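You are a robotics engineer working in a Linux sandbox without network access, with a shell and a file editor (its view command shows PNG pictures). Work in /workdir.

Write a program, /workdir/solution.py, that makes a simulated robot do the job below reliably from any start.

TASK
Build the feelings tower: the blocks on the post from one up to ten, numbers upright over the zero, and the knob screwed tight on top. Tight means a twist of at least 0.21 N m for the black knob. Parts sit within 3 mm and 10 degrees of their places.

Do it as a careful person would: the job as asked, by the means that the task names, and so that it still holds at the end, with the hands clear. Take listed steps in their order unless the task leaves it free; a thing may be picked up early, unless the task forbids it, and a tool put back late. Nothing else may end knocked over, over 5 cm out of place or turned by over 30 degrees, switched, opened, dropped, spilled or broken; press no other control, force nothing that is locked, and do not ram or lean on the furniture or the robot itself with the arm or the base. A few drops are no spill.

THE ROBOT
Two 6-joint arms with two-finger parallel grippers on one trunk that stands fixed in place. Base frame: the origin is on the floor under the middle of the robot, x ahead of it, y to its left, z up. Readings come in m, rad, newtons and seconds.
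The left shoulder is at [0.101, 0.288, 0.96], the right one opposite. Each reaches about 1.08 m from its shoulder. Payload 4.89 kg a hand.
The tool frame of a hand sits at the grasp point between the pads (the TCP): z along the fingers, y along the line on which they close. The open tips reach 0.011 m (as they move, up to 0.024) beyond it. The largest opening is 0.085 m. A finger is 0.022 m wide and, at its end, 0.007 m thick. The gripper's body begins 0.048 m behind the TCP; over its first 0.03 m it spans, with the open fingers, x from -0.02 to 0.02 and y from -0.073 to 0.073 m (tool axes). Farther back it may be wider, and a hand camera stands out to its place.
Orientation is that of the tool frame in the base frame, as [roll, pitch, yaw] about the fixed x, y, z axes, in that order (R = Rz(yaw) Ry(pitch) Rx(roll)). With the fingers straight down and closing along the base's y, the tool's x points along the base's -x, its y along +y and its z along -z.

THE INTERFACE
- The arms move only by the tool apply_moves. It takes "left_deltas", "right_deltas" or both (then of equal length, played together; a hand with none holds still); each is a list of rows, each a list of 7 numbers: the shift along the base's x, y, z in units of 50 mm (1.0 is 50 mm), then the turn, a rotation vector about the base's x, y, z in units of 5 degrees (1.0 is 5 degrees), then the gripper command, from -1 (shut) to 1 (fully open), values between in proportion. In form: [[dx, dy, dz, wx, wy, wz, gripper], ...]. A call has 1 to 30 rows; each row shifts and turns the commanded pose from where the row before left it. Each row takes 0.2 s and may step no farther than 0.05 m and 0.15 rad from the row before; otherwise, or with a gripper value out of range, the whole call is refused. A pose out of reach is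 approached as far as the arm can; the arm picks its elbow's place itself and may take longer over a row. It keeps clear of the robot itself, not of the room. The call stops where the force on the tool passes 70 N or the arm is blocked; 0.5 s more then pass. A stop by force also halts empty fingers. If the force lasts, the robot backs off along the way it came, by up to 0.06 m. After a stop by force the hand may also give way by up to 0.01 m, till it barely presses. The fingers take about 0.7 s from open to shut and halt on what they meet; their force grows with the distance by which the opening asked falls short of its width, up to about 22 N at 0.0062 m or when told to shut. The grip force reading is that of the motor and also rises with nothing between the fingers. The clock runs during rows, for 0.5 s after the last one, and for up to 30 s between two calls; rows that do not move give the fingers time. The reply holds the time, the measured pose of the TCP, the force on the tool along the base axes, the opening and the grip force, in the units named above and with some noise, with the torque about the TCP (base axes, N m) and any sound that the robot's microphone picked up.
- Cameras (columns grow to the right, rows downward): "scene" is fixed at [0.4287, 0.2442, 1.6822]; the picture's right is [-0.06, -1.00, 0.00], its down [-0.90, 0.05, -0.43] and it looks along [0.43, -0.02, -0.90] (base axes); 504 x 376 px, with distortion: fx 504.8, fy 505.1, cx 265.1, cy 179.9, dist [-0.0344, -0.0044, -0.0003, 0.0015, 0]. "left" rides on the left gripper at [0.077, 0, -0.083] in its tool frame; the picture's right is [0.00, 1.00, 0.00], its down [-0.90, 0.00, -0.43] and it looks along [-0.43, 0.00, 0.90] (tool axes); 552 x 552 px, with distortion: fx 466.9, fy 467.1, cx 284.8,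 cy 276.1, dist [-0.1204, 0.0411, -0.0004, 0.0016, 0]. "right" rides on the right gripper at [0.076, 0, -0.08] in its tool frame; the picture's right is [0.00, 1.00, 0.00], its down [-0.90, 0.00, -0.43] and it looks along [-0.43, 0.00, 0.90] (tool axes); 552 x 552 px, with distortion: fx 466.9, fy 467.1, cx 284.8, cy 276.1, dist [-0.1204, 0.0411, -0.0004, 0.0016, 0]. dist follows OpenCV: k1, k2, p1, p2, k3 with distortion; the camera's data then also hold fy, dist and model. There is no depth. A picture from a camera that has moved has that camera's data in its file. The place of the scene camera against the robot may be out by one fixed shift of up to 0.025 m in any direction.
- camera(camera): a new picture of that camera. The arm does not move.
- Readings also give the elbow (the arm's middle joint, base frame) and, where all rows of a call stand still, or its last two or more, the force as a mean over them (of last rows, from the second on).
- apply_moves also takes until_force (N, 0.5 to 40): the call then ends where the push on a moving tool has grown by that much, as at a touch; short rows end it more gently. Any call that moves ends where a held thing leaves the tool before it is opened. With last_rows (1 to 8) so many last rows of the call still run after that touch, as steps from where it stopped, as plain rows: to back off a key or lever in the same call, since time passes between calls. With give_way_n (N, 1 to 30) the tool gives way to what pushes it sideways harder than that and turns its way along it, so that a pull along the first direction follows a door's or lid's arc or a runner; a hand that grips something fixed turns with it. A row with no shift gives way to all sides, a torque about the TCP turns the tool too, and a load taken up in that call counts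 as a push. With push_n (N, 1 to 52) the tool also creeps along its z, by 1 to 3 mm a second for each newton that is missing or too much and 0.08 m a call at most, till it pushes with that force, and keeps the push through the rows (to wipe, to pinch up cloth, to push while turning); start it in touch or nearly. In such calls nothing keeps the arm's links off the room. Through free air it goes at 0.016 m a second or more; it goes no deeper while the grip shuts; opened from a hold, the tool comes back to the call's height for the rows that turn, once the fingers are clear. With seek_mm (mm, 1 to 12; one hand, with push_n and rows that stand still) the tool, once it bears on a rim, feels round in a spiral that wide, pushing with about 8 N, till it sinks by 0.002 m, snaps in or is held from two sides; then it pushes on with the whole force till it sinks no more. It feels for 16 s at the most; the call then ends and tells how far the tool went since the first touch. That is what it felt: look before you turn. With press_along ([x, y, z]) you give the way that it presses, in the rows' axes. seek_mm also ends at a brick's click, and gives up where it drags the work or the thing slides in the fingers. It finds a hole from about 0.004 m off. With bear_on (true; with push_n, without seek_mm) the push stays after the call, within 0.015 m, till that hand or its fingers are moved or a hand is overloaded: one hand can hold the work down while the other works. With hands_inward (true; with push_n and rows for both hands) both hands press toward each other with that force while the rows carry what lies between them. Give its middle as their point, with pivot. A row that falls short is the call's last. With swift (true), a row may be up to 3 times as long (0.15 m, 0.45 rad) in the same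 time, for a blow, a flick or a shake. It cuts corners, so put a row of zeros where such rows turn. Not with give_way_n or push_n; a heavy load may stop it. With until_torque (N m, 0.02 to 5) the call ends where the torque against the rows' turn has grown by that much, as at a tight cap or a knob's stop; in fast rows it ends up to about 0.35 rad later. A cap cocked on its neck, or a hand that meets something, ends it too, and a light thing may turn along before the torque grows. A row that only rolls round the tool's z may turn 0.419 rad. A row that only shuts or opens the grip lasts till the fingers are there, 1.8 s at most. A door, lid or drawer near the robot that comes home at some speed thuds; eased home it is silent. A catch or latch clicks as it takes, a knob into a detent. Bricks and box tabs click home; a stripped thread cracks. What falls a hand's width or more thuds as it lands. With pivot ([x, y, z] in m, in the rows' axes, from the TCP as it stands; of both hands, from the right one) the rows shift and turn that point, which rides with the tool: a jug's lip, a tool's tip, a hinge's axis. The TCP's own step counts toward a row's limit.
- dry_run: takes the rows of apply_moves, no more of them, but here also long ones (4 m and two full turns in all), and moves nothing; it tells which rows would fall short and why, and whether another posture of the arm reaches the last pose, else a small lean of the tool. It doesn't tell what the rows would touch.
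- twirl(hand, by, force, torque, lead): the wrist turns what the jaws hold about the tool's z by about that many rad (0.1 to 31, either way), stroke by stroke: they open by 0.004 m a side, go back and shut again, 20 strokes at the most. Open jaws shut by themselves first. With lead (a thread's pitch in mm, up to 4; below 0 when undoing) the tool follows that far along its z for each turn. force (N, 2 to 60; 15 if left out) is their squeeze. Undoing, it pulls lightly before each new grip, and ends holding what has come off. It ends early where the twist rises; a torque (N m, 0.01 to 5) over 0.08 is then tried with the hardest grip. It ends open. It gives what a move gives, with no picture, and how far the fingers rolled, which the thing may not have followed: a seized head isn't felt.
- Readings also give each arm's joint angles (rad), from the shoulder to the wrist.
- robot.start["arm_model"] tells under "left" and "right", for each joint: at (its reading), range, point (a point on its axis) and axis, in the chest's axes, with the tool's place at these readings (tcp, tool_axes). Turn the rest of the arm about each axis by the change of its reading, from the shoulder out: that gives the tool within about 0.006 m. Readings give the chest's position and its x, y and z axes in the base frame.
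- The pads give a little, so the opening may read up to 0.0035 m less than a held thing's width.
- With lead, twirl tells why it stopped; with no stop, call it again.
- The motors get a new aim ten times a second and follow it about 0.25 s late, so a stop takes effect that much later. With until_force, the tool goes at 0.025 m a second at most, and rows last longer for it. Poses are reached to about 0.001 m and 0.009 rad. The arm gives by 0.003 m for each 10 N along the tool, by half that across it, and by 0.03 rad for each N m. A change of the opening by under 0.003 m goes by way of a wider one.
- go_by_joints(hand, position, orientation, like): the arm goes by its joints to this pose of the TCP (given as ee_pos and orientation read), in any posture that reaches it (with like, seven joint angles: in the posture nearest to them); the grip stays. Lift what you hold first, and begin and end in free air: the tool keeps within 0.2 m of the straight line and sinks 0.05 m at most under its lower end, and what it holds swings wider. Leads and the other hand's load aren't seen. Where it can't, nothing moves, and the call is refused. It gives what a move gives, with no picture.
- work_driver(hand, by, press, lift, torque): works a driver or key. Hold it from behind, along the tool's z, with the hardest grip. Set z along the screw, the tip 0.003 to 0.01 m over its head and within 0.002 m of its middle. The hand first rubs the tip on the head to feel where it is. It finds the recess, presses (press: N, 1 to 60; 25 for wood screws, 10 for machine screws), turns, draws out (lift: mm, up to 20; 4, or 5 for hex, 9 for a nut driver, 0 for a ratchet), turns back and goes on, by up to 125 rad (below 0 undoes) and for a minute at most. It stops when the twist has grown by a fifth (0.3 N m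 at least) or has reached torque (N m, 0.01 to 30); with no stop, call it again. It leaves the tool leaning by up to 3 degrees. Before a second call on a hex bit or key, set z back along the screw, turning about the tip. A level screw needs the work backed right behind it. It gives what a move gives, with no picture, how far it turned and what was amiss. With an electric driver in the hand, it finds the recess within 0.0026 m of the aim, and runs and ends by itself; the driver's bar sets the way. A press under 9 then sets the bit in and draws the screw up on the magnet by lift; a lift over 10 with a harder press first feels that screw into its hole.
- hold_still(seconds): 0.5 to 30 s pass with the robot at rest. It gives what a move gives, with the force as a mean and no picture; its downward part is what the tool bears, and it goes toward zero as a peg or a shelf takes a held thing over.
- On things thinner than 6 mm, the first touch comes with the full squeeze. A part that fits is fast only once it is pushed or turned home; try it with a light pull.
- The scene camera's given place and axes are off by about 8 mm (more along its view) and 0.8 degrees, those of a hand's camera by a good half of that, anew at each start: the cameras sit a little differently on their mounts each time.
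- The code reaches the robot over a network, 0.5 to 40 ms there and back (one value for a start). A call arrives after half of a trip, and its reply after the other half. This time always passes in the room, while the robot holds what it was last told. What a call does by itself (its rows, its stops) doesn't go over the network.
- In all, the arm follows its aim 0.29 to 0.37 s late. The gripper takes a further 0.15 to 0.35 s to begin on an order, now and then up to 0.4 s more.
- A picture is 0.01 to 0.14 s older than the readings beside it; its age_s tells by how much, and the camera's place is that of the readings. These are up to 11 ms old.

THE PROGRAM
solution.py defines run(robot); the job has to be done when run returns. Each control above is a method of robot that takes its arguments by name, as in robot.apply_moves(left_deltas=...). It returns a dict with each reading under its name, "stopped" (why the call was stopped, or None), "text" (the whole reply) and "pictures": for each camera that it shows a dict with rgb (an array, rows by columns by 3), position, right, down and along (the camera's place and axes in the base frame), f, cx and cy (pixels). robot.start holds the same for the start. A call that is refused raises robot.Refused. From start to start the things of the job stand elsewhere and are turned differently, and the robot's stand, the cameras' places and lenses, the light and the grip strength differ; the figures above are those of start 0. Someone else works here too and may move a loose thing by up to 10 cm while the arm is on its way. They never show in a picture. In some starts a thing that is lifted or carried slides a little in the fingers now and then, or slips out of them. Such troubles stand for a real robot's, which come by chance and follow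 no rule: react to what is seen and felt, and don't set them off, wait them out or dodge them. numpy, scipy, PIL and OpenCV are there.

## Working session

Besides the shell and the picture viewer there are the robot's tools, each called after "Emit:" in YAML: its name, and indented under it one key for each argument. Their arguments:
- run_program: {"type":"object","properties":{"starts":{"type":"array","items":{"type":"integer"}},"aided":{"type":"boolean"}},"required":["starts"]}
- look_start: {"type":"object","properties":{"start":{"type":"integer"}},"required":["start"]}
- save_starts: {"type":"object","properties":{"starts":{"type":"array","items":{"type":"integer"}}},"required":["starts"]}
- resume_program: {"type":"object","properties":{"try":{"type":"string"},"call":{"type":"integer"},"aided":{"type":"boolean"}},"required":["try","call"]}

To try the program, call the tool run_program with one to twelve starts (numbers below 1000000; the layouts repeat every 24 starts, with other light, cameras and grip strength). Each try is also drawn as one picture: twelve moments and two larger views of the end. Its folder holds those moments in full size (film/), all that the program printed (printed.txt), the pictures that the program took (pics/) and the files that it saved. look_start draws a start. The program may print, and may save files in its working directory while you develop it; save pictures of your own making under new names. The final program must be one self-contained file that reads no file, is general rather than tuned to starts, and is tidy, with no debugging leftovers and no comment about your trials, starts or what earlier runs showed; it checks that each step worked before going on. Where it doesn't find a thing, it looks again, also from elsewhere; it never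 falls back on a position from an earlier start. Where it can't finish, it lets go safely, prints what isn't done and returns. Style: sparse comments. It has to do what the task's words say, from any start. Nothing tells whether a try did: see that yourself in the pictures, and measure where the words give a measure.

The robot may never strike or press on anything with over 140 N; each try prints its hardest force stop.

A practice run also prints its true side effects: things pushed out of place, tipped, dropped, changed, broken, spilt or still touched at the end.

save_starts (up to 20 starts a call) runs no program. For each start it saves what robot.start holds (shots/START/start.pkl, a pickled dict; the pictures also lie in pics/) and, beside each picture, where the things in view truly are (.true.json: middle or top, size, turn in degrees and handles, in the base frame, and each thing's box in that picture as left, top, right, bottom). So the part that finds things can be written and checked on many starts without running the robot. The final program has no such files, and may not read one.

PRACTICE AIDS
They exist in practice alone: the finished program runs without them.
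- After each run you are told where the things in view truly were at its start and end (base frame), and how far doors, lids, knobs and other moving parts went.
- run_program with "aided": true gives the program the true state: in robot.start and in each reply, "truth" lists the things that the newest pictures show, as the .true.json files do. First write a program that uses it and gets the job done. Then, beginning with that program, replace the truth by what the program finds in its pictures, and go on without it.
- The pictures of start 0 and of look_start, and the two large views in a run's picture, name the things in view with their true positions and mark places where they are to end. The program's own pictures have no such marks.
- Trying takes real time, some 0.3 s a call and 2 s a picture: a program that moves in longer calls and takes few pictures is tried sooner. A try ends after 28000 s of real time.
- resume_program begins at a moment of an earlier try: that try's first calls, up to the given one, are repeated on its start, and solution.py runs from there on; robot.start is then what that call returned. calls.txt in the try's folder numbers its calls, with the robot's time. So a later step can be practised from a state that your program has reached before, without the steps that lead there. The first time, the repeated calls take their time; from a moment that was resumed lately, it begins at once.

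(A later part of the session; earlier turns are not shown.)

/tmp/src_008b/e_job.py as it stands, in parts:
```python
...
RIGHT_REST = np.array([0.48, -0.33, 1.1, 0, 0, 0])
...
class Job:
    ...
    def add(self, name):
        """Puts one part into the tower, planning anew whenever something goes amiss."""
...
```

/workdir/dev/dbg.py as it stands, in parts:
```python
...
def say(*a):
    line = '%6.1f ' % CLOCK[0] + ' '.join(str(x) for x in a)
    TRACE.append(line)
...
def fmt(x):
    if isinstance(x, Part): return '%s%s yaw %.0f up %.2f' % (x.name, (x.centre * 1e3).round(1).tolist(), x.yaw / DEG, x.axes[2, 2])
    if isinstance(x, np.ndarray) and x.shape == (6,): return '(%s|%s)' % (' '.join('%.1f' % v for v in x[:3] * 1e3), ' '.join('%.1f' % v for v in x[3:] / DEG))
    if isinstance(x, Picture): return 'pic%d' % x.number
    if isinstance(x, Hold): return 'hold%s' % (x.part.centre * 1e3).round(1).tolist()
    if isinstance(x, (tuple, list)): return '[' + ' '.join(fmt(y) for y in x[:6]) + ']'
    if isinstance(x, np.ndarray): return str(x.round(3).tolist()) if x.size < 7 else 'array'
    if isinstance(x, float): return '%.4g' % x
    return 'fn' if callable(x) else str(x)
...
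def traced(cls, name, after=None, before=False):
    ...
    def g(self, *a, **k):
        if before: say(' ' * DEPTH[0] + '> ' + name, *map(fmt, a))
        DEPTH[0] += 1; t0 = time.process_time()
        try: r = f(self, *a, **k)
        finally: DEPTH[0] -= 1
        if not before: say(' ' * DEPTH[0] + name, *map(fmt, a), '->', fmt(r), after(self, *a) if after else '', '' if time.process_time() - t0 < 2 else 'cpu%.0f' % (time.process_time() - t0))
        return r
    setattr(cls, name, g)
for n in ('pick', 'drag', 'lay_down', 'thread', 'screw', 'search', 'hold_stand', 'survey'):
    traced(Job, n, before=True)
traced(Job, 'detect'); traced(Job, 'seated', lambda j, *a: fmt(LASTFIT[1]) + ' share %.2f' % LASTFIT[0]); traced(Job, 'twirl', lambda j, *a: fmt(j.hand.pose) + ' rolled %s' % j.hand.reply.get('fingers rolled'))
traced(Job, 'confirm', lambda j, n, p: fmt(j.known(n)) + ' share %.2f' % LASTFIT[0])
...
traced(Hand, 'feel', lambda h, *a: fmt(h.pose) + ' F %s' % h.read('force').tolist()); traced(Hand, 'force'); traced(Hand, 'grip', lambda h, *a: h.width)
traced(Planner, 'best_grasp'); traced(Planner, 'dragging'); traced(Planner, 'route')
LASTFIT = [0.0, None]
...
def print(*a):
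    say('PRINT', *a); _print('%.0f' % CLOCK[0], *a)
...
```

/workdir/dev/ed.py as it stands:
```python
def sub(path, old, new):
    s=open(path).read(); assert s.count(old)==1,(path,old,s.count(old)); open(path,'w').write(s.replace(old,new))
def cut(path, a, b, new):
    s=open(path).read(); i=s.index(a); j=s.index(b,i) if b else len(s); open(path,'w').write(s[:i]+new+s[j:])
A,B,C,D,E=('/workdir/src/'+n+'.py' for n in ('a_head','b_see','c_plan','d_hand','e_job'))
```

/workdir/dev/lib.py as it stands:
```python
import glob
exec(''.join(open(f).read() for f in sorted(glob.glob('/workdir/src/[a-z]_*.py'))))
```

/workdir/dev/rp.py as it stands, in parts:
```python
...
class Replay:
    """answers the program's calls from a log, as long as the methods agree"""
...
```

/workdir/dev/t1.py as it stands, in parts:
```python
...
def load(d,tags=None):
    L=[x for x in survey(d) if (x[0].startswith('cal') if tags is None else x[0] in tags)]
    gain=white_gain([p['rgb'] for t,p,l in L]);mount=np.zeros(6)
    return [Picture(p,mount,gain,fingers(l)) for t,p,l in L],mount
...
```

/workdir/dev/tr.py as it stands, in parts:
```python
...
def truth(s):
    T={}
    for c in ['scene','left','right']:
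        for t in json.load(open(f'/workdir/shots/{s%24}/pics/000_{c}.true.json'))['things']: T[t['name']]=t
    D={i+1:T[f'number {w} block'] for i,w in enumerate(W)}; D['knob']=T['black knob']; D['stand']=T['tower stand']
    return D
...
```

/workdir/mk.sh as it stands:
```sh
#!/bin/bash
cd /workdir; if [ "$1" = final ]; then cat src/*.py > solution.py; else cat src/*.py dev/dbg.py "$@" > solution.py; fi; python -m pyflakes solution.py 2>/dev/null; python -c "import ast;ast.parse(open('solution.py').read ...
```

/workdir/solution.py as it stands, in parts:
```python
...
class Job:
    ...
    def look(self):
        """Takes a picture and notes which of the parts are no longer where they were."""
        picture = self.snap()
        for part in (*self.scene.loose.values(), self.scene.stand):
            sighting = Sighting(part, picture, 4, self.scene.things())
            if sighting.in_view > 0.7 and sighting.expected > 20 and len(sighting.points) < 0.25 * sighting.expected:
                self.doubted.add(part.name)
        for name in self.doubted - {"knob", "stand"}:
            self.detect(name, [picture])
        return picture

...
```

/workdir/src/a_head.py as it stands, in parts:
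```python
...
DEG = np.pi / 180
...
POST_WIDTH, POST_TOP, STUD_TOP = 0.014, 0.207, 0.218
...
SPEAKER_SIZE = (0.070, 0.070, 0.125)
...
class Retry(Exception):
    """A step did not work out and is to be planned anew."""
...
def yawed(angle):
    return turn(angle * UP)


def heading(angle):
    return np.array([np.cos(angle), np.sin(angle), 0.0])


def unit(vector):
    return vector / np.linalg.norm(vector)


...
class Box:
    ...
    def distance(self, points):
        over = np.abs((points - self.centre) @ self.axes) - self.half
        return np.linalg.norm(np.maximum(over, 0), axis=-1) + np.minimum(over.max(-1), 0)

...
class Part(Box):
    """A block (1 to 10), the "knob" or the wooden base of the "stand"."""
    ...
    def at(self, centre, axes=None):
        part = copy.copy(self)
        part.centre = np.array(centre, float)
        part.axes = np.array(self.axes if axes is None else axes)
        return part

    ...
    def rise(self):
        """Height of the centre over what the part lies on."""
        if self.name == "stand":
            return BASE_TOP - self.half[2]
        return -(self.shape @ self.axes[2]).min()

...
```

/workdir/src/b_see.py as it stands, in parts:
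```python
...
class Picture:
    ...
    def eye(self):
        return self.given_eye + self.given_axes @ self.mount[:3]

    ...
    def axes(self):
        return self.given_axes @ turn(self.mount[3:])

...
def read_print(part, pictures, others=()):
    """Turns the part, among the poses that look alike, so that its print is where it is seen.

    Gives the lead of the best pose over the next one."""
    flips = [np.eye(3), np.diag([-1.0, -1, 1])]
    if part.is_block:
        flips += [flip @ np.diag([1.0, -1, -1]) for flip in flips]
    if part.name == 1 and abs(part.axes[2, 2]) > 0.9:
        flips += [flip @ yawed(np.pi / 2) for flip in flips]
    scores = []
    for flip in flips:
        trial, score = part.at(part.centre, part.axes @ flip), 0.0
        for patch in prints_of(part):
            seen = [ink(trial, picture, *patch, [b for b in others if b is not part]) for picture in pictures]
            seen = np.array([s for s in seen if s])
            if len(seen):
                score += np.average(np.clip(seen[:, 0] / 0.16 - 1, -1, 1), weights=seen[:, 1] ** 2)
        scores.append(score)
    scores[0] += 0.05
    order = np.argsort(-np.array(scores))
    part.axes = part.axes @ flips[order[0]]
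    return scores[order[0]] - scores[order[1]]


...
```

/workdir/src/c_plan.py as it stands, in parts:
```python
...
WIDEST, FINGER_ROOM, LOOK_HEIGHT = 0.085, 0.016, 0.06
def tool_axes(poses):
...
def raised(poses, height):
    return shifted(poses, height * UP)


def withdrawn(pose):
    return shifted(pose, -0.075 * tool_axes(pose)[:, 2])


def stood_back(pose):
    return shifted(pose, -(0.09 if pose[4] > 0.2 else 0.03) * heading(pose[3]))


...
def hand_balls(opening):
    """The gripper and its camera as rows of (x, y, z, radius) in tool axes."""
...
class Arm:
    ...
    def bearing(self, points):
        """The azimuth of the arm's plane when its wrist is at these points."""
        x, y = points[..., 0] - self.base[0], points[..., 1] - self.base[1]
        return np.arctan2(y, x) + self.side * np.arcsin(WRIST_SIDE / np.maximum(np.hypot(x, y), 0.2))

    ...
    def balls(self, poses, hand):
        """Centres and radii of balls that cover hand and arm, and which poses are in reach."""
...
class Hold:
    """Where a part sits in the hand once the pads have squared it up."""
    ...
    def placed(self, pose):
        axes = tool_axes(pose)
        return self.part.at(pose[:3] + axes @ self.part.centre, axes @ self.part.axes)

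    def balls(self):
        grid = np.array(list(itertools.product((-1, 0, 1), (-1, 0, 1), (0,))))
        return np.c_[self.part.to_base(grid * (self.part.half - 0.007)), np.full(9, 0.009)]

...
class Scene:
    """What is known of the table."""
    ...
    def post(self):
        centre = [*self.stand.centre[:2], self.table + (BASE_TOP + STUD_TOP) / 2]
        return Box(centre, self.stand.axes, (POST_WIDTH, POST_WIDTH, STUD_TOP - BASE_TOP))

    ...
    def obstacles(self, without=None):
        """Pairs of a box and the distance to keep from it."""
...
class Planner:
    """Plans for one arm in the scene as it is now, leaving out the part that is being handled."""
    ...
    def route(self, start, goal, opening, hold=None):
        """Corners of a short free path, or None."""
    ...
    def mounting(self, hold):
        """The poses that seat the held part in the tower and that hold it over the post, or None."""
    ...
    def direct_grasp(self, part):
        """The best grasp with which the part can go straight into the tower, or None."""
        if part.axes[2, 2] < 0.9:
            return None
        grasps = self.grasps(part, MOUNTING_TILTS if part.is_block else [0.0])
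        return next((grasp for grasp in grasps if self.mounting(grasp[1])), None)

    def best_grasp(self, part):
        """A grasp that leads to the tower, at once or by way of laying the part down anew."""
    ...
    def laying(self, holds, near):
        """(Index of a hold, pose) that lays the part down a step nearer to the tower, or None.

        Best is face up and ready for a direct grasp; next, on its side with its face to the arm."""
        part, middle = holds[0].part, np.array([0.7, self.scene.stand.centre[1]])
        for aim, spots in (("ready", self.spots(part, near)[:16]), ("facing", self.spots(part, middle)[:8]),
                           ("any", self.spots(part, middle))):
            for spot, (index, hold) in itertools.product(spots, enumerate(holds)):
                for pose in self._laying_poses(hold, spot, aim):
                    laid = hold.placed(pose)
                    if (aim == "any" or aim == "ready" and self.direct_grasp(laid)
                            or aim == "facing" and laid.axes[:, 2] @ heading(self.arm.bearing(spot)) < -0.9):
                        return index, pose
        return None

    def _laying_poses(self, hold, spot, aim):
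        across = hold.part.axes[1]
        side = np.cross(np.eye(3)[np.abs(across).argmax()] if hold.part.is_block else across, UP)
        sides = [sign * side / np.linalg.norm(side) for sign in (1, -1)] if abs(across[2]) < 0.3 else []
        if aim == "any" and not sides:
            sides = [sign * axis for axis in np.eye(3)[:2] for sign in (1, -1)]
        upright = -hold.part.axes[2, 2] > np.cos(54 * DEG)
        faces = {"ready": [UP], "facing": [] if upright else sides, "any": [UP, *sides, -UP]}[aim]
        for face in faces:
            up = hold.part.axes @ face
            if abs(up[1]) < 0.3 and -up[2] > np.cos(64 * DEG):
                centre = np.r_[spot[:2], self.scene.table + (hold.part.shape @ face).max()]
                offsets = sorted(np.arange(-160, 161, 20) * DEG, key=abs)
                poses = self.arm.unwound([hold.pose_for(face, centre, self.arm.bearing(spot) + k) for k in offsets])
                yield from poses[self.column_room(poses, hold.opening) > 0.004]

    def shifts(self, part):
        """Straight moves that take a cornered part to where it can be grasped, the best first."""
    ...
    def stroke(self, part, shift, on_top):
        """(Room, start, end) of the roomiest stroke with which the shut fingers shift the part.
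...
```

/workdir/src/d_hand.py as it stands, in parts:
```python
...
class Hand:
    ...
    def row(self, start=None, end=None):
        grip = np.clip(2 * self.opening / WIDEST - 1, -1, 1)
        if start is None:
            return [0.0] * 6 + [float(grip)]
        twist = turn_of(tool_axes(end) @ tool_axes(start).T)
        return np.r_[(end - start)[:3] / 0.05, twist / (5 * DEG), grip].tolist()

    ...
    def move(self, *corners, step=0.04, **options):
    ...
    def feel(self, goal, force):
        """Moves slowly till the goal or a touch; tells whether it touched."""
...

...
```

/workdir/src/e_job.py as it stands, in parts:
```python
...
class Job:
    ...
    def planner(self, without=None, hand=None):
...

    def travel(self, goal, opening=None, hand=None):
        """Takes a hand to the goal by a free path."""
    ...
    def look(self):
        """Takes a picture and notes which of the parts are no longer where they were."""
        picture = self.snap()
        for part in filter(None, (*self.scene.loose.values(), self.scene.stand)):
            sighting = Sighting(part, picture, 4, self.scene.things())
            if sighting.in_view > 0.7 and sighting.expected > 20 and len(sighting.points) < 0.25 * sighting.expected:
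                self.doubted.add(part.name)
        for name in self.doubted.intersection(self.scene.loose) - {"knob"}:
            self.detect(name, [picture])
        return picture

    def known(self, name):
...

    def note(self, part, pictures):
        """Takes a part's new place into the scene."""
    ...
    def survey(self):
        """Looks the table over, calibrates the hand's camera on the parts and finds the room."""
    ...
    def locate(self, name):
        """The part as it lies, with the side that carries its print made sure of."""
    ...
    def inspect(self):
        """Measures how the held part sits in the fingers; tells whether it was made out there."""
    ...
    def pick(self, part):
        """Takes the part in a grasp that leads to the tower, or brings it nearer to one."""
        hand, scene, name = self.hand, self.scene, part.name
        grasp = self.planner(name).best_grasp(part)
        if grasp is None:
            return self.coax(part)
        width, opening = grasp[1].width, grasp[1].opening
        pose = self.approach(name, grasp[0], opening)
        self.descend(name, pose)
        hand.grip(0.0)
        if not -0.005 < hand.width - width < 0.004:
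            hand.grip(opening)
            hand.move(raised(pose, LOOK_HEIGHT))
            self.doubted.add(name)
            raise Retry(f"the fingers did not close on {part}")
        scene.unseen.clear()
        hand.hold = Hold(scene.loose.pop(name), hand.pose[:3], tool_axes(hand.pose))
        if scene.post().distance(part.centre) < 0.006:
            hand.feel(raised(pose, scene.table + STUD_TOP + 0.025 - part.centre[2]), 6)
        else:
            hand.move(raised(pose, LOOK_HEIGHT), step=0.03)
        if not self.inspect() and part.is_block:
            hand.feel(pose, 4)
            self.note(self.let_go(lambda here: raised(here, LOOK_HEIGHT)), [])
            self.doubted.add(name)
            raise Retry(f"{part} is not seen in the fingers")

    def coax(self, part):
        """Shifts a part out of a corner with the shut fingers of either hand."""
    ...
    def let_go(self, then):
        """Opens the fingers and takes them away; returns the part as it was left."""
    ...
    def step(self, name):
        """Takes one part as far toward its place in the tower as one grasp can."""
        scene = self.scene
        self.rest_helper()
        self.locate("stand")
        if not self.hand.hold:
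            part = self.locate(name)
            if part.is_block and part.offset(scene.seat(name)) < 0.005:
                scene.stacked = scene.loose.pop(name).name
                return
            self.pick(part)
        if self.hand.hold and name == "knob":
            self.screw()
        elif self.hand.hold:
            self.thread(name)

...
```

```bash
cd /workdir; python - <<'EOF'
import sys;sys.path.insert(0,'dev')
from ed import *
sub(E,'''        for name in self.doubted.intersection(self.scene.loose) - {"knob"}:''','''        for name in self.doubted - {"knob", "stand"}:''')
sub(E,'''        self.locate("stand")
        if not self.hand.hold:''','''        if "stand" in self.doubted or not scene.stacked:
            self.locate("stand")
        if not self.hand.hold:''')
sub(E,'''        if scene.post().distance(part.centre) < 0.006:
            hand.feel(raised(pose, scene.table + STUD_TOP + 0.025 - part.centre[2]), 6)
        else:
            hand.move(raised(pose, LOOK_HEIGHT), step=0.03)
        if not self.inspect() and part.is_block:
            hand.feel(pose, 4)
            self.note(self.let_go(lambda here: raised(here, LOOK_HEIGHT)), [])
            self.doubted.add(name)
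            raise Retry(f"{part} is not seen in the fingers")
''','''        if scene.post().distance(part.centre) < 0.006:
            clear = raised(pose, scene.table + STUD_TOP + 0.025 - part.centre[2])
            lifted = not hand.feel(clear, 8 if part.is_block else 2.5)
        else:
            lifted = hand.move(raised(pose, LOOK_HEIGHT), step=0.03)
        if not lifted or not self.inspect() and part.is_block:
            hand.feel(pose, 4)
            self.note(self.let_go(lambda here: raised(here, LOOK_HEIGHT)), [])
            self.doubted.add(name)
            raise Retry(f"{part} did not come up in the fingers")
''')
sub(B,'    if part.name == 1 and abs(part.axes[2, 2]) > 0.9:\n','    if part.name == 1:\n')
G='dev/dbg.py'
sub(G,"for n in ('pick', 'drag', 'lay_down', 'thread', 'screw', 'search', 'hold_stand', 'survey'):","for n in ('pick', 'coax', 'lay_down', 'thread', 'screw', 'search', 'hold_stand', 'survey', 'unscrew', 'recover'):")
sub(G,"traced(Job, 'detect'); ","traced(Job, 'detect', lambda j, n, p: fmt(j.known(n))); traced(Job, 'knob_gap'); traced(Job, 'examine', lambda j, g, p: fmt(j.known(g.name)));traced(Job, 'fitted'); ")
sub(G,"traced(Job, 'twirl', lambda j, *a: fmt(j.hand.pose) + ' rolled %s' % j.hand.reply.get('fingers rolled'))","traced(Hand, 'twirl', lambda h, *a: fmt(h.pose) + ' rolled %s w %s' % (h.reply.get('fingers rolled'), h.width))")
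sub(G,"traced(Planner, 'dragging')","traced(Planner, 'shifts'); traced(Planner, 'stroke')")
sub(G,"return '[' + ' '.join(fmt(y) for y in x[:6]) + ']'","return '[' + ' '.join(fmt(y) for y in x[:3]) + ('' if len(x) < 4 else ' ..%d' % len(x)) + ']'")
EOF
cat > dev/p1.py <<'EOF'
import sys;sys.path.insert(0,'dev')
from lib import *; from tr import *; import time,pickle
OFF=dict(enumerate([0,.05,0,.05,.05,.05,0,.05,.05,.05,0,.05,0,.1,.05,.05,.15,.05,.05,.05,0,.05,.05,.15]))
def scene_of(s):
    T=truth(s);sc=Scene();o=OFF[s]
    for n,t in T.items():
        p=Part(n);p=p.at([*t['centre'][:2],.73+p.rise()],yawed(t['yaw']*DEG))
        if n=='stand': sc.stand=p
        else: sc.loose[n]=p
    sc.wall=.568+o;sc.speaker=Box([.857,-.083+o,.73+.0625],np.eye(3),SPEAKER_SIZE)
    c,ax=pickle.load(open('/workdir/dev/sheets.pkl','rb'))[s];sc.sheet=Box(c+[.003,0,0],ax,(.2,.46,.34))
    return sc
def rest_balls(arm,pose):
    c,r,_=arm.balls(pose[None],hand_balls(.085));return c[0,r>.01],r[r>.01]
def play(sc,st,names,cur=None):
    arm=Arm(st,'left');R=Arm(st,'right');out=[];cur=np.array([.8,.2,1.03,-90*DEG,10*DEG,0]) if cur is None else cur
    def go(goal,op,hold=None):
        nonlocal cur
        if Planner(sc,arm).route(cur,goal,op,hold) is None: out.append('NOROUTE')
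        cur=goal
    for n in names:
        for k in range(9):
            P=Planner(sc,arm,n);part=sc.loose[n];g=P.best_grasp(part)
            if not g:
                go(LEFT_REST,.085);shifts=P.shifts(part)[:2];shifts+=[.028*unit(x) for x in shifts];best=(-.003,None)
                for shift,a,top in itertools.product(shifts,(arm,R),(0,1)):
                    room,p,e=Planner(sc,a,n,None if a is arm else rest_balls(arm,LEFT_REST)).stroke(part,shift,top);best=max(best,(room,(a,p,e,shift,top)),key=first)
                    if room>.0025: break
                if not best[1]: out.append(f'{n}:NOGRASP({len(shifts)})');break
                a,p,e,shift,top=best[1]
                if a is arm: go(raised(p,.025),0);cur=raised(e,.025)
                elif Planner(sc,R,None,rest_balls(arm,LEFT_REST)).route(RIGHT_REST,raised(p,.025),0) is None: out.append('NOROUTE-R')
                part.centre=part.centre+shift
                if a is R and Planner(sc,R,n,rest_balls(arm,LEFT_REST)).route(raised(e,.025),RIGHT_REST,0) is None: out.append('NOROUTE-RB')
                out.append('%s%s(%s|%s|%.1f)'%('LR'[a is R],('PUSH','DRAW')[top],' '.join('%.0f'%v for v in p[3:]/DEG),(shift[:2]*100).round().astype(int),best[0]*1e3));continue
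            pose,hold=g;go(raised(pose,LOOK_HEIGHT),hold.opening);del sc.loose[n];hold=Hold(hold.placed(pose),pose[:3],tool_axes(pose));m=P.mounting(hold)
            if m:
                go(stood_back(m[1]),hold.width,hold);cur=withdrawn(m[0]) if n!='knob' else raised(m[0],.035);out.append(f'{n}');break
            l=P.laying([hold],part.centre)
            if not l: out.append('NOLAY');break
            go(raised(l[1],.03),hold.width,hold);cur=raised(l[1],LOOK_HEIGHT);sc.loose[n]=hold.placed(l[1]);out.append(f'[{pose[3]/DEG:.0f}/{pose[4]/DEG:.0f} {np.linalg.norm(sc.loose[n].centre-part.centre)*100:.0f}cm]')
        else: out.append('LOOP')
        sc.loose.pop(n,None)
        if n!='knob': sc.stacked=n
    go(LEFT_REST,0)
    return out
if __name__=='__main__':
  for s in map(int,sys.argv[1:]) if sys.argv[1:] else range(24):
    t0=time.time();out=play(scene_of(s),pickle.load(open(f'shots/{s}/start.pkl','rb')),list(range(1,11))+['knob'])
    print(s,'t%.1f'%(time.time()-t0),' '.join(out),flush=True)
def why(P,pose,op,n=1):
    c,r,ok=P.arm.balls(pose[None],hand_balls(op));c=c[0];out=[]
    for i,(b,m) in enumerate(P.scene.obstacles(n)):
        d=b.distance(c)-r-m
        if d.min()<.006: out.append((getattr(b,'name',None) or (b.half*2).round(2).tolist(),int(d.argmin()),round(d.min()*1e3)))
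    return out
EOF
./mk.sh; export OMP_NUM_THREADS=1; (python dev/p1.py 0 1 2 3 4 5 6 7 8 9 10 11 > /tmp/a.txt 2>&1 &  python dev/p1.py 12 13 14 15 16 17 18 19 20 21 22 23 > /tmp/b.txt 2>&1; wait); cat /tmp/a.txt /tmp/b.txt; cat dev/rp.py
```

```text
0 t9.2 1 [70/40 6cm] 2 3 4 5 [17/31 16cm] 6 7 [6/8 4cm] 8 [39/0 1cm] 9 10 knob
1 t8.1 1 [-1/0 1cm] 2 [77/40 6cm] 3 4 [-105/-8 2cm] 5 [-84/8 0cm] 6 7 [5/0 2cm] 8 9 10 knob
2 t10.5 [-4/40 4cm] 1 [-19/0 3cm] 2 [-10/0 1cm] 3 4 [-64/-16 1cm] 5 [30/0 2cm] 6 7 8 9 [-10/0 1cm] 10 knob
3 t36.7 [-59/-8 0cm] 1 [31/0 2cm] 2 3 4 5 [-41/31 13cm] 6 7 [68/0 1cm] 8 [13/0 1cm] 9 10 [61/24 9cm] knob
4 t76.4 RPUSH(-144 -19 14|[-1  2]|-0.6) LDRAW(-97 23 -1|[-1  3]|3.5) [98/-56 19cm] 1 [-22/-16 1cm] 2 [14/0 1cm] 3 4 5 6 7 [5/24 1cm] 8 9 10 knob
5 t12.4 [-57/16 1cm] 1 [76/31 5cm] 2 [6/0 1cm] 3 [16/0 6cm] 4 [39/0 1cm] 5 6 [-91/0 3cm] 7 [-3/31 20cm] 8 [97/8 1cm] 9 10 knob
6 t7.8 [-16/0 1cm] 1 [39/0 2cm] 2 [-6/0 1cm] 3 4 [-21/0 1cm] 5 [5/8 2cm] 6 [73/31 1cm] 7 [-0/0 3cm] 8 [77/31 1cm] 9 10 knob
7 t6.6 [-12/40 6cm] 1 2 3 4 [-76/0 1cm] 5 6 7 8 [98/16 2cm] 9 10 knob
8 t14.0 [-10/40 7cm] 1 [52/-8 3cm] 2 [1/0 1cm] 3 4 [-16/0 3cm] 5 [-8/0 4cm] 6 [4/0 1cm] 7 [-34/8 1cm] 8 [-4/0 2cm] 9 10 [-14/24 7cm] knob
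9 t11.2 [-66/40 3cm] 1 [74/-8 11cm] 2 3 4 [96/24 1cm] 5 [-8/40 25cm] 6 7 8 9 10 knob
10 t8.2 1 2 3 4 5 [35/-8 6cm] 6 [20/0 0cm] 7 8 [45/0 0cm] 9 10 knob
11 t12.9 [-55/16 7cm] 1 [9/0 2cm] 2 3 [-16/31 5cm] 4 [96/40 2cm] 5 [-21/40 22cm] 6 [-6/0 1cm] 7 [-19/0 3cm] 8 [-50/-40 1cm] 9 10 knob
12 t14.5 1 [45/-8 1cm] 2 [-28/0 2cm] 3 [11/0 4cm] 4 [-25/-16 1cm] 5 [-7/31 23cm] 6 [-23/-8 2cm] 7 [11/0 1cm] 8 [-38/0 1cm] 9 [-36/0 1cm] 10 knob
13 t15.7 [-18/0 1cm] 1 2 [22/0 1cm] 3 [-79/0 0cm] 4 5 6 [40/0 0cm] 7 8 9 10 [47/8 6cm] knob
14 t13.8 1 2 3 [-26/-8 0cm] 4 [-4/-16 1cm] 5 [-25/-8 1cm] 6 7 [49/0 2cm] 8 [-1/50 2cm] 9 10 knob
15 t13.0 [-62/40 21cm] 1 [-75/-8 1cm] 2 3 4 5 6 [-111/-50 30cm] 7 [30/0 2cm] 8 [-16/0 1cm] 9 10 knob
16 t12.1 1 2 3 4 5 [-102/16 1cm] 6 7 8 [82/24 1cm] 9 10 [20/16 5cm] knob
17 t7.0 1 [5/0 3cm] 2 3 4 5 [-47/0 2cm] 6 7 8 9 10 knob
18 t31.5 LDRAW(136 -50 9|[0 4]|8.2) 1 2 [49/0 1cm] 3 4 [34/31 1cm] 5 [-35/16 6cm] 6 7 8 9 10 [67/40 12cm] knob
19 t26.3 [-70/16 11cm] 1 2 3 4 5 [-16/24 27cm] 6 7 [-0/0 1cm] 8 [-127/-24 12cm] 9 10 [-32/-8 6cm] knob
20 t28.5 [-87/0 1cm] 1 [86/40 8cm] 2 [-13/-8 3cm] 3 [13/-8 0cm] 4 5 6 [29/40 1cm] 7 8 [-90/-8 2cm] 9 10 [56/31 11cm] knob
21 t9.0 1 [23/0 1cm] 2 [39/8 6cm] 3 [-29/0 0cm] 4 5 6 7 [-39/24 9cm] 8 9 10 knob
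22 t9.2 [-18/40 6cm] 1 2 3 4 5 [46/-8 3cm] 6 [-68/-40 0cm] 7 8 9 10 knob
23 t17.9 1 2 3 4 5 6 7 [-46/24 2cm] 8 9 10 [88/24 7cm] knob
"""replay helpers: pictures of a run"""
import sys;sys.path.insert(0,'/workdir/dev')
from lib import *; import pickle,os,json
def log_of(d): return pickle.load(open(d+'/log.pkl','rb'))
def files_of(d,L,cam='left'):
    """call number -> picture file"""
    fs=sorted(glob.glob(d+'/pics/*_%s.json'%cam));out={};j=0
    for i,(m,k,o) in enumerate(L):
        p=(o.get('pictures') or {}).get(cam)
        if p:
            for jj in range(j,len(fs)):
                if np.allclose(json.load(open(fs[jj]))['position'],p['position'],atol=2e-4):
                    out[i]=fs[jj][:-4]+'png';j=jj+1;break
    return out
def data_of(L,F,i,cam='left'):
    p=dict(L[i][2]['pictures'][cam]);p['rgb']=cv2.imread(F[i])[...,::-1].copy();p['number']=i;return p
class Replay:
    """answers the program's calls from a log, as long as the methods agree"""
    class Refused(Exception): pass
    class End(Exception): pass
    def __init__(s,d,upto=None):
        s.L=log_of(d);s.F=files_of(d,s.L);s.i=0;s.start=s.L[0][2];s.upto=upto or len(s.L)-1
    def __getattr__(s,name):
        def call(**k):
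            s.i+=1
            if s.i>s.upto or s.L[s.i][0]!=name: raise Replay.End((s.i,name))
            o=dict(s.L[s.i][2])
            if name=='camera': o['pictures']={'left':data_of(s.L,s.F,s.i)}
            return o
        return call
```

```bash
cd /workdir; python - <<'EOF'
import sys;sys.path.insert(0,'dev')
from ed import *
cut(C,'''        part, middle = holds[0].part, np.array''','    def _laying_poses','''        part, middle, ready = holds[0].part, np.array([0.7, self.scene.stand.centre[1]]), {}
        for aim, spots in (("ready", self.spots(part, near)[:16]), ("facing", self.spots(part, middle)[:8]),
                           ("any", self.spots(part, middle))):
            for spot, (index, hold) in itertools.product(spots, enumerate(holds)):
                for pose in self._laying_poses(hold, spot, aim):
                    laid = hold.placed(pose)
                    key = (*spot, round(laid.yaw / DEG) * part.is_block)
                    if aim == "ready" and key not in ready:
                        ready[key] = self.direct_grasp(laid)
                    if (aim == "any" or aim == "ready" and ready[key]
                            or aim == "facing" and laid.axes[:, 2] @ heading(self.arm.bearing(spot)) < -0.9):
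                        return index, pose
        return None

''')
EOF
cat > dev/inj.py <<'EOF'


# ---- development: drops every part once on purpose, to practise the recovery
DROPPED, DICE = set(), np.random.default_rng(int(time.time()))
def let_fall(job):
    hand = job.hand; say('INJECT drop', fmt(hand.hold.placed(hand.pose)))
    DROPPED.add(hand.hold.part.name)
    hand.robot.apply_moves(left_deltas=[[0] * 6 + [1]]); hand.play([hand.row()])
_line_up = Job.line_up
def line_up(self):
    hand = self.hand; name = hand.hold.part.name
    poses = self.planner().mounting(hand.hold)
    if name in DROPPED or poses is None: return _line_up(self)
    kind = DICE.choice(['way', 'near', 'over'], p=[.45, .35, .2])
    if kind == 'way':
        path = [hand.pose, *self.planner().route(hand.pose, stood_back(poses[1]), hand.hold.width, hand.hold)]
        k = DICE.integers(1, len(path))
        hand.move(*path[1:k], path[k - 1] + DICE.uniform(.2, 1) * (path[k] - path[k - 1]))
    elif kind == 'near':
        self.travel(stood_back(poses[1])); hand.move(poses[1] + DICE.uniform(.1, .8) * (stood_back(poses[1]) - poses[1]))
    else: _line_up(self)
    let_fall(self)
Job.line_up = line_up
_search = Job.search
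def search(self, name):
    try: _search(self, name)
    finally:
        words = 'zero one two three four five six seven eight nine ten'.split()
        for n, k, o in self.robot.log[::-1]:
            t = [t for t in o.get('truth') or [] if (name if isinstance(name, str) else 'number %s block' % words[name]) in str(t.get('name'))]
            if t: say('TRUTH', {k: v for k, v in t[0].items() if k not in ('box', 'size', 'handles', 'name')}); break
        if self.known(name): say('FOUND', fmt(self.known(name)), self.known(name).axes[2].round(2))
Job.search = search
EOF
./mk.sh dev/inj.py; python - <<'EOF'
import pickle
L=pickle.load(open('/workdir/runs/006_start1/log.pkl','rb'))
print(L[0][2]['truth'][:2])
EOF
cat > dev/t11.py <<'EOF'
from rp import *
import time
for d in ('runs/008_start37','runs/008_start28'):
    r=Replay(d);j=Job(r);t0=time.time();j.survey();print(j.locate('stand').centre,j.doubted,j.scene.loose['knob'].centre,time.time()-t0)
    try: j.step(1)
    except Replay.End as e: print('end',e,time.time()-t0)
EOF
OMP_NUM_THREADS=1 python dev/t11.py
```

```text
[{'name': 'tower stand', 'centre': [0.837, 0.175, 0.839], 'size': [0.13, 0.1, 0.218], 'yaw': -178.0, 'tilt': 0, 'foot_top_z': [0.73, 0.948]}, {'name': 'number one block', 'centre': [0.806, 0.06, 0.739], 'size': [0.04, 0.038, 0.018], 'yaw': -95.0, 'tilt': 0, 'foot_top_z': [0.73, 0.748]}]
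[0.8500782  0.2869204  0.74760566] set() [0.79029731 0.50131764 0.74085566] 17.16904354095459
[0.79289717 0.20178024 0.74803108] set() [0.90099804 0.20465354 0.74128108] 15.389299631118774Traceback (most recent call last):
  File "/workdir/dev/t11.py", line 5, in <module>
    try: j.step(1)
         ~~~~~~^^^
  File "<string>", line 1704, in step
  File "<string>", line 1467, in pick
  File "<string>", line 1493, in coax
  File "<string>", line 1204, in travel
lib.Retry: the hand did not get there
```

Emit:
run_program:
  starts: [24,29]
  aided: true

```text
start 24: the program ran to its end; ended at 125 s after 60 calls; force stops 0; side effects: tower one on the floor; picture: runs/010_start24/film.png
truly, at the start (base frame, m): tower stand middle [0.808, 0.182, 0.839], turned -97.0 degrees; number one block middle [0.936, 0.284, 0.739], turned -110.0 degrees; number two block middle [0.872, 0.45, 0.739], turned 70.0 degrees; number three block middle [0.701, 0.428, 0.739], turned -34.0 degrees; number four block middle [0.649, 0.096, 0.739], turned -75.0 degrees; number five block middle [0.706, 0.332, 0.739], turned -66.0 degrees; number six block middle [0.891, 0.042, 0.739], turned 107.0 degrees; number seven block middle [0.685, 0.229, 0.739], turned 22.0 degrees; number eight block middle [0.784, 0.011, 0.739], turned 96.0 degrees; number nine block middle [0.825, 0.334, 0.739], turned 129.0 degrees; number ten block middle [0.718, -0.011, 0.739], turned -87.0 degrees; black knob middle [0.918, 0.11, 0.741], turned 51.0 degrees; door lever middle [0.439, 0.616, 1.021], turned to -0.0 degrees (shut 0.0, open 40.0); blue plug middle [0.646, -0.178, 0.737], turned 0.0 degrees; green plug middle [0.68, -0.102, 0.737], turned 0.0 degrees; door middle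 [0.15, 0.616, 0.999], turned to 0.0 degrees (shut 0.0, open 100.0)
truly, at the end (base frame, m): tower stand middle [0.808, 0.182, 0.839], turned -97.0 degrees; number one block middle [0.288, 0.577, 0.02], turned -94.0 degrees; number two block middle [0.872, 0.45, 0.739], turned 70.0 degrees; number three block middle [0.701, 0.428, 0.739], turned -34.0 degrees; number four block middle [0.649, 0.096, 0.739], turned -75.0 degrees; number five block middle [0.706, 0.332, 0.739], turned -66.0 degrees; number six block middle [0.891, 0.042, 0.739], turned 107.0 degrees; number seven block middle [0.685, 0.229, 0.739], turned 22.0 degrees; number eight block middle [0.784, 0.011, 0.739], turned 96.0 degrees; number nine block middle [0.825, 0.334, 0.739], turned 129.0 degrees; number ten block middle [0.718, -0.011, 0.739], turned -87.0 degrees; black knob middle [0.918, 0.11, 0.741], turned 51.0 degrees; blue plug middle [0.646, -0.178, 0.737], turned 0.0 degrees
truly, parts that move: door lever turns from 0 (shut) to 40 (open) degrees: -0 at the start, -0 to -0 on the way, -0 at the end; door turns from 0 (shut) to 100 (open) degrees: 0 at the start, 0 to 0 on the way, 0 at the end
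58 Trying again: block 1 slipped from the fingers
120 Stopped: block 1 is nowhere to be seen.
125 Not in place: block 1, block 2, block 3, block 4, block 5, block 6, block 7, block 8, block 9, block 10, the knob.
calls 61 cpu 23 odd 1

start 29: the program ran to its end; ended at 1069 s after 567 calls; force stops 0; side effects: none; picture: runs/010_start29/film.png
truly, at the start (base frame, m): tower stand middle [0.824, 0.22, 0.839], turned -80.0 degrees; number one block middle [0.813, 0.054, 0.739], turned -57.0 degrees; number two block middle [0.732, 0.509, 0.739], turned -104.0 degrees; number three block middle [0.883, 0.39, 0.739], turned 96.0 degrees; number four block middle [0.931, 0.289, 0.739], turned -164.0 degrees; number five block middle [0.704, 0.336, 0.739], turned 129.0 degrees; number six block middle [0.678, 0.178, 0.739], turned -93.0 degrees; number seven block middle [0.64, 0.259, 0.739], turned -91.0 degrees; number eight block middle [0.971, 0.15, 0.739], turned 87.0 degrees; number nine block middle [0.774, 0.421, 0.739], turned 97.0 degrees; number ten block middle [0.648, 0.045, 0.739], turned 8.0 degrees; black knob middle [0.637, 0.327, 0.741], turned -70.0 degrees; door lever middle [0.439, 0.666, 1.021], turned to -0.0 degrees (shut 0.0, open 40.0); green plug middle [0.68, -0.052, 0.737], turned 0.0 degrees; blue plug middle [0.646, -0.128, 0.737], turned 0.0 degrees; red plug middle [0.748, -0.052, 0.737], turned 0.0 degrees
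truly, at the end (base frame, m): tower stand middle [0.824, 0.22, 0.839], turned -81.0 degrees; number one block middle [0.824, 0.22, 0.767], turned -81.0 degrees; number two block middle [0.824, 0.22, 0.785], turned -81.0 degrees; number three block middle [0.824, 0.22, 0.803], turned -83.0 degrees; number four block middle [0.824, 0.22, 0.821], turned -81.0 degrees; number five block middle [0.824, 0.22, 0.839], turned -81.0 degrees; number six block middle [0.824, 0.22, 0.857], turned -81.0 degrees; number seven block middle [0.824, 0.22, 0.875], turned -80.0 degrees; number eight block middle [0.824, 0.22, 0.893], turned -81.0 degrees; number nine block middle [0.824, 0.22, 0.911], turned -81.0 degrees; number ten block middle [0.824, 0.22, 0.929], turned -81.0 degrees; black knob middle [0.824, 0.22, 0.948], turned -98.0 degrees; door lever middle [0.439, 0.666, 1.021], turned to -0.0 degrees (shut 0.0, open 40.0); blue plug middle [0.646, -0.128, 0.737], turned 0.0 degrees
truly, parts that move: door lever turns from 0 (shut) to 40 (open) degrees: -0 at the start, -0 to -0 on the way, -0 at the end; door turns from 0 (shut) to 100 (open) degrees: 0 at the start, 0 to 0 on the way, 0 at the end
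73 Trying again: block 1 slipped from the fingers
146 Trying again: block 2 slipped from the fingers
230 Trying again: block 3 slipped from the fingers
268 Trying again: block 4 slipped from the fingers
306 Trying again: block 4 slipped from the fingers
381 Trying again: block 5 slipped from the fingers
426 Trying again: block 6 slipped from the fingers
502 Trying again: block 7 slipped from the fingers
544 Trying again: the hand met something on its way down to block 8
565 Trying again: block 8 slipped from the fingers
589 Trying again: block 8 slipped from the fingers
682 Trying again: block 9 slipped from the fingers
693 Trying again: block 9 lies otherwise than thought
722 Trying again: block 9 slipped from the fingers
789 Trying again: block 9 slipped from the fingers
810 Trying again: block 10 slipped from the fingers
858 Trying again: the knob slipped from the fingers
1069 The tower is built and the knob is tight.
calls 568 cpu 99 odd 17
```

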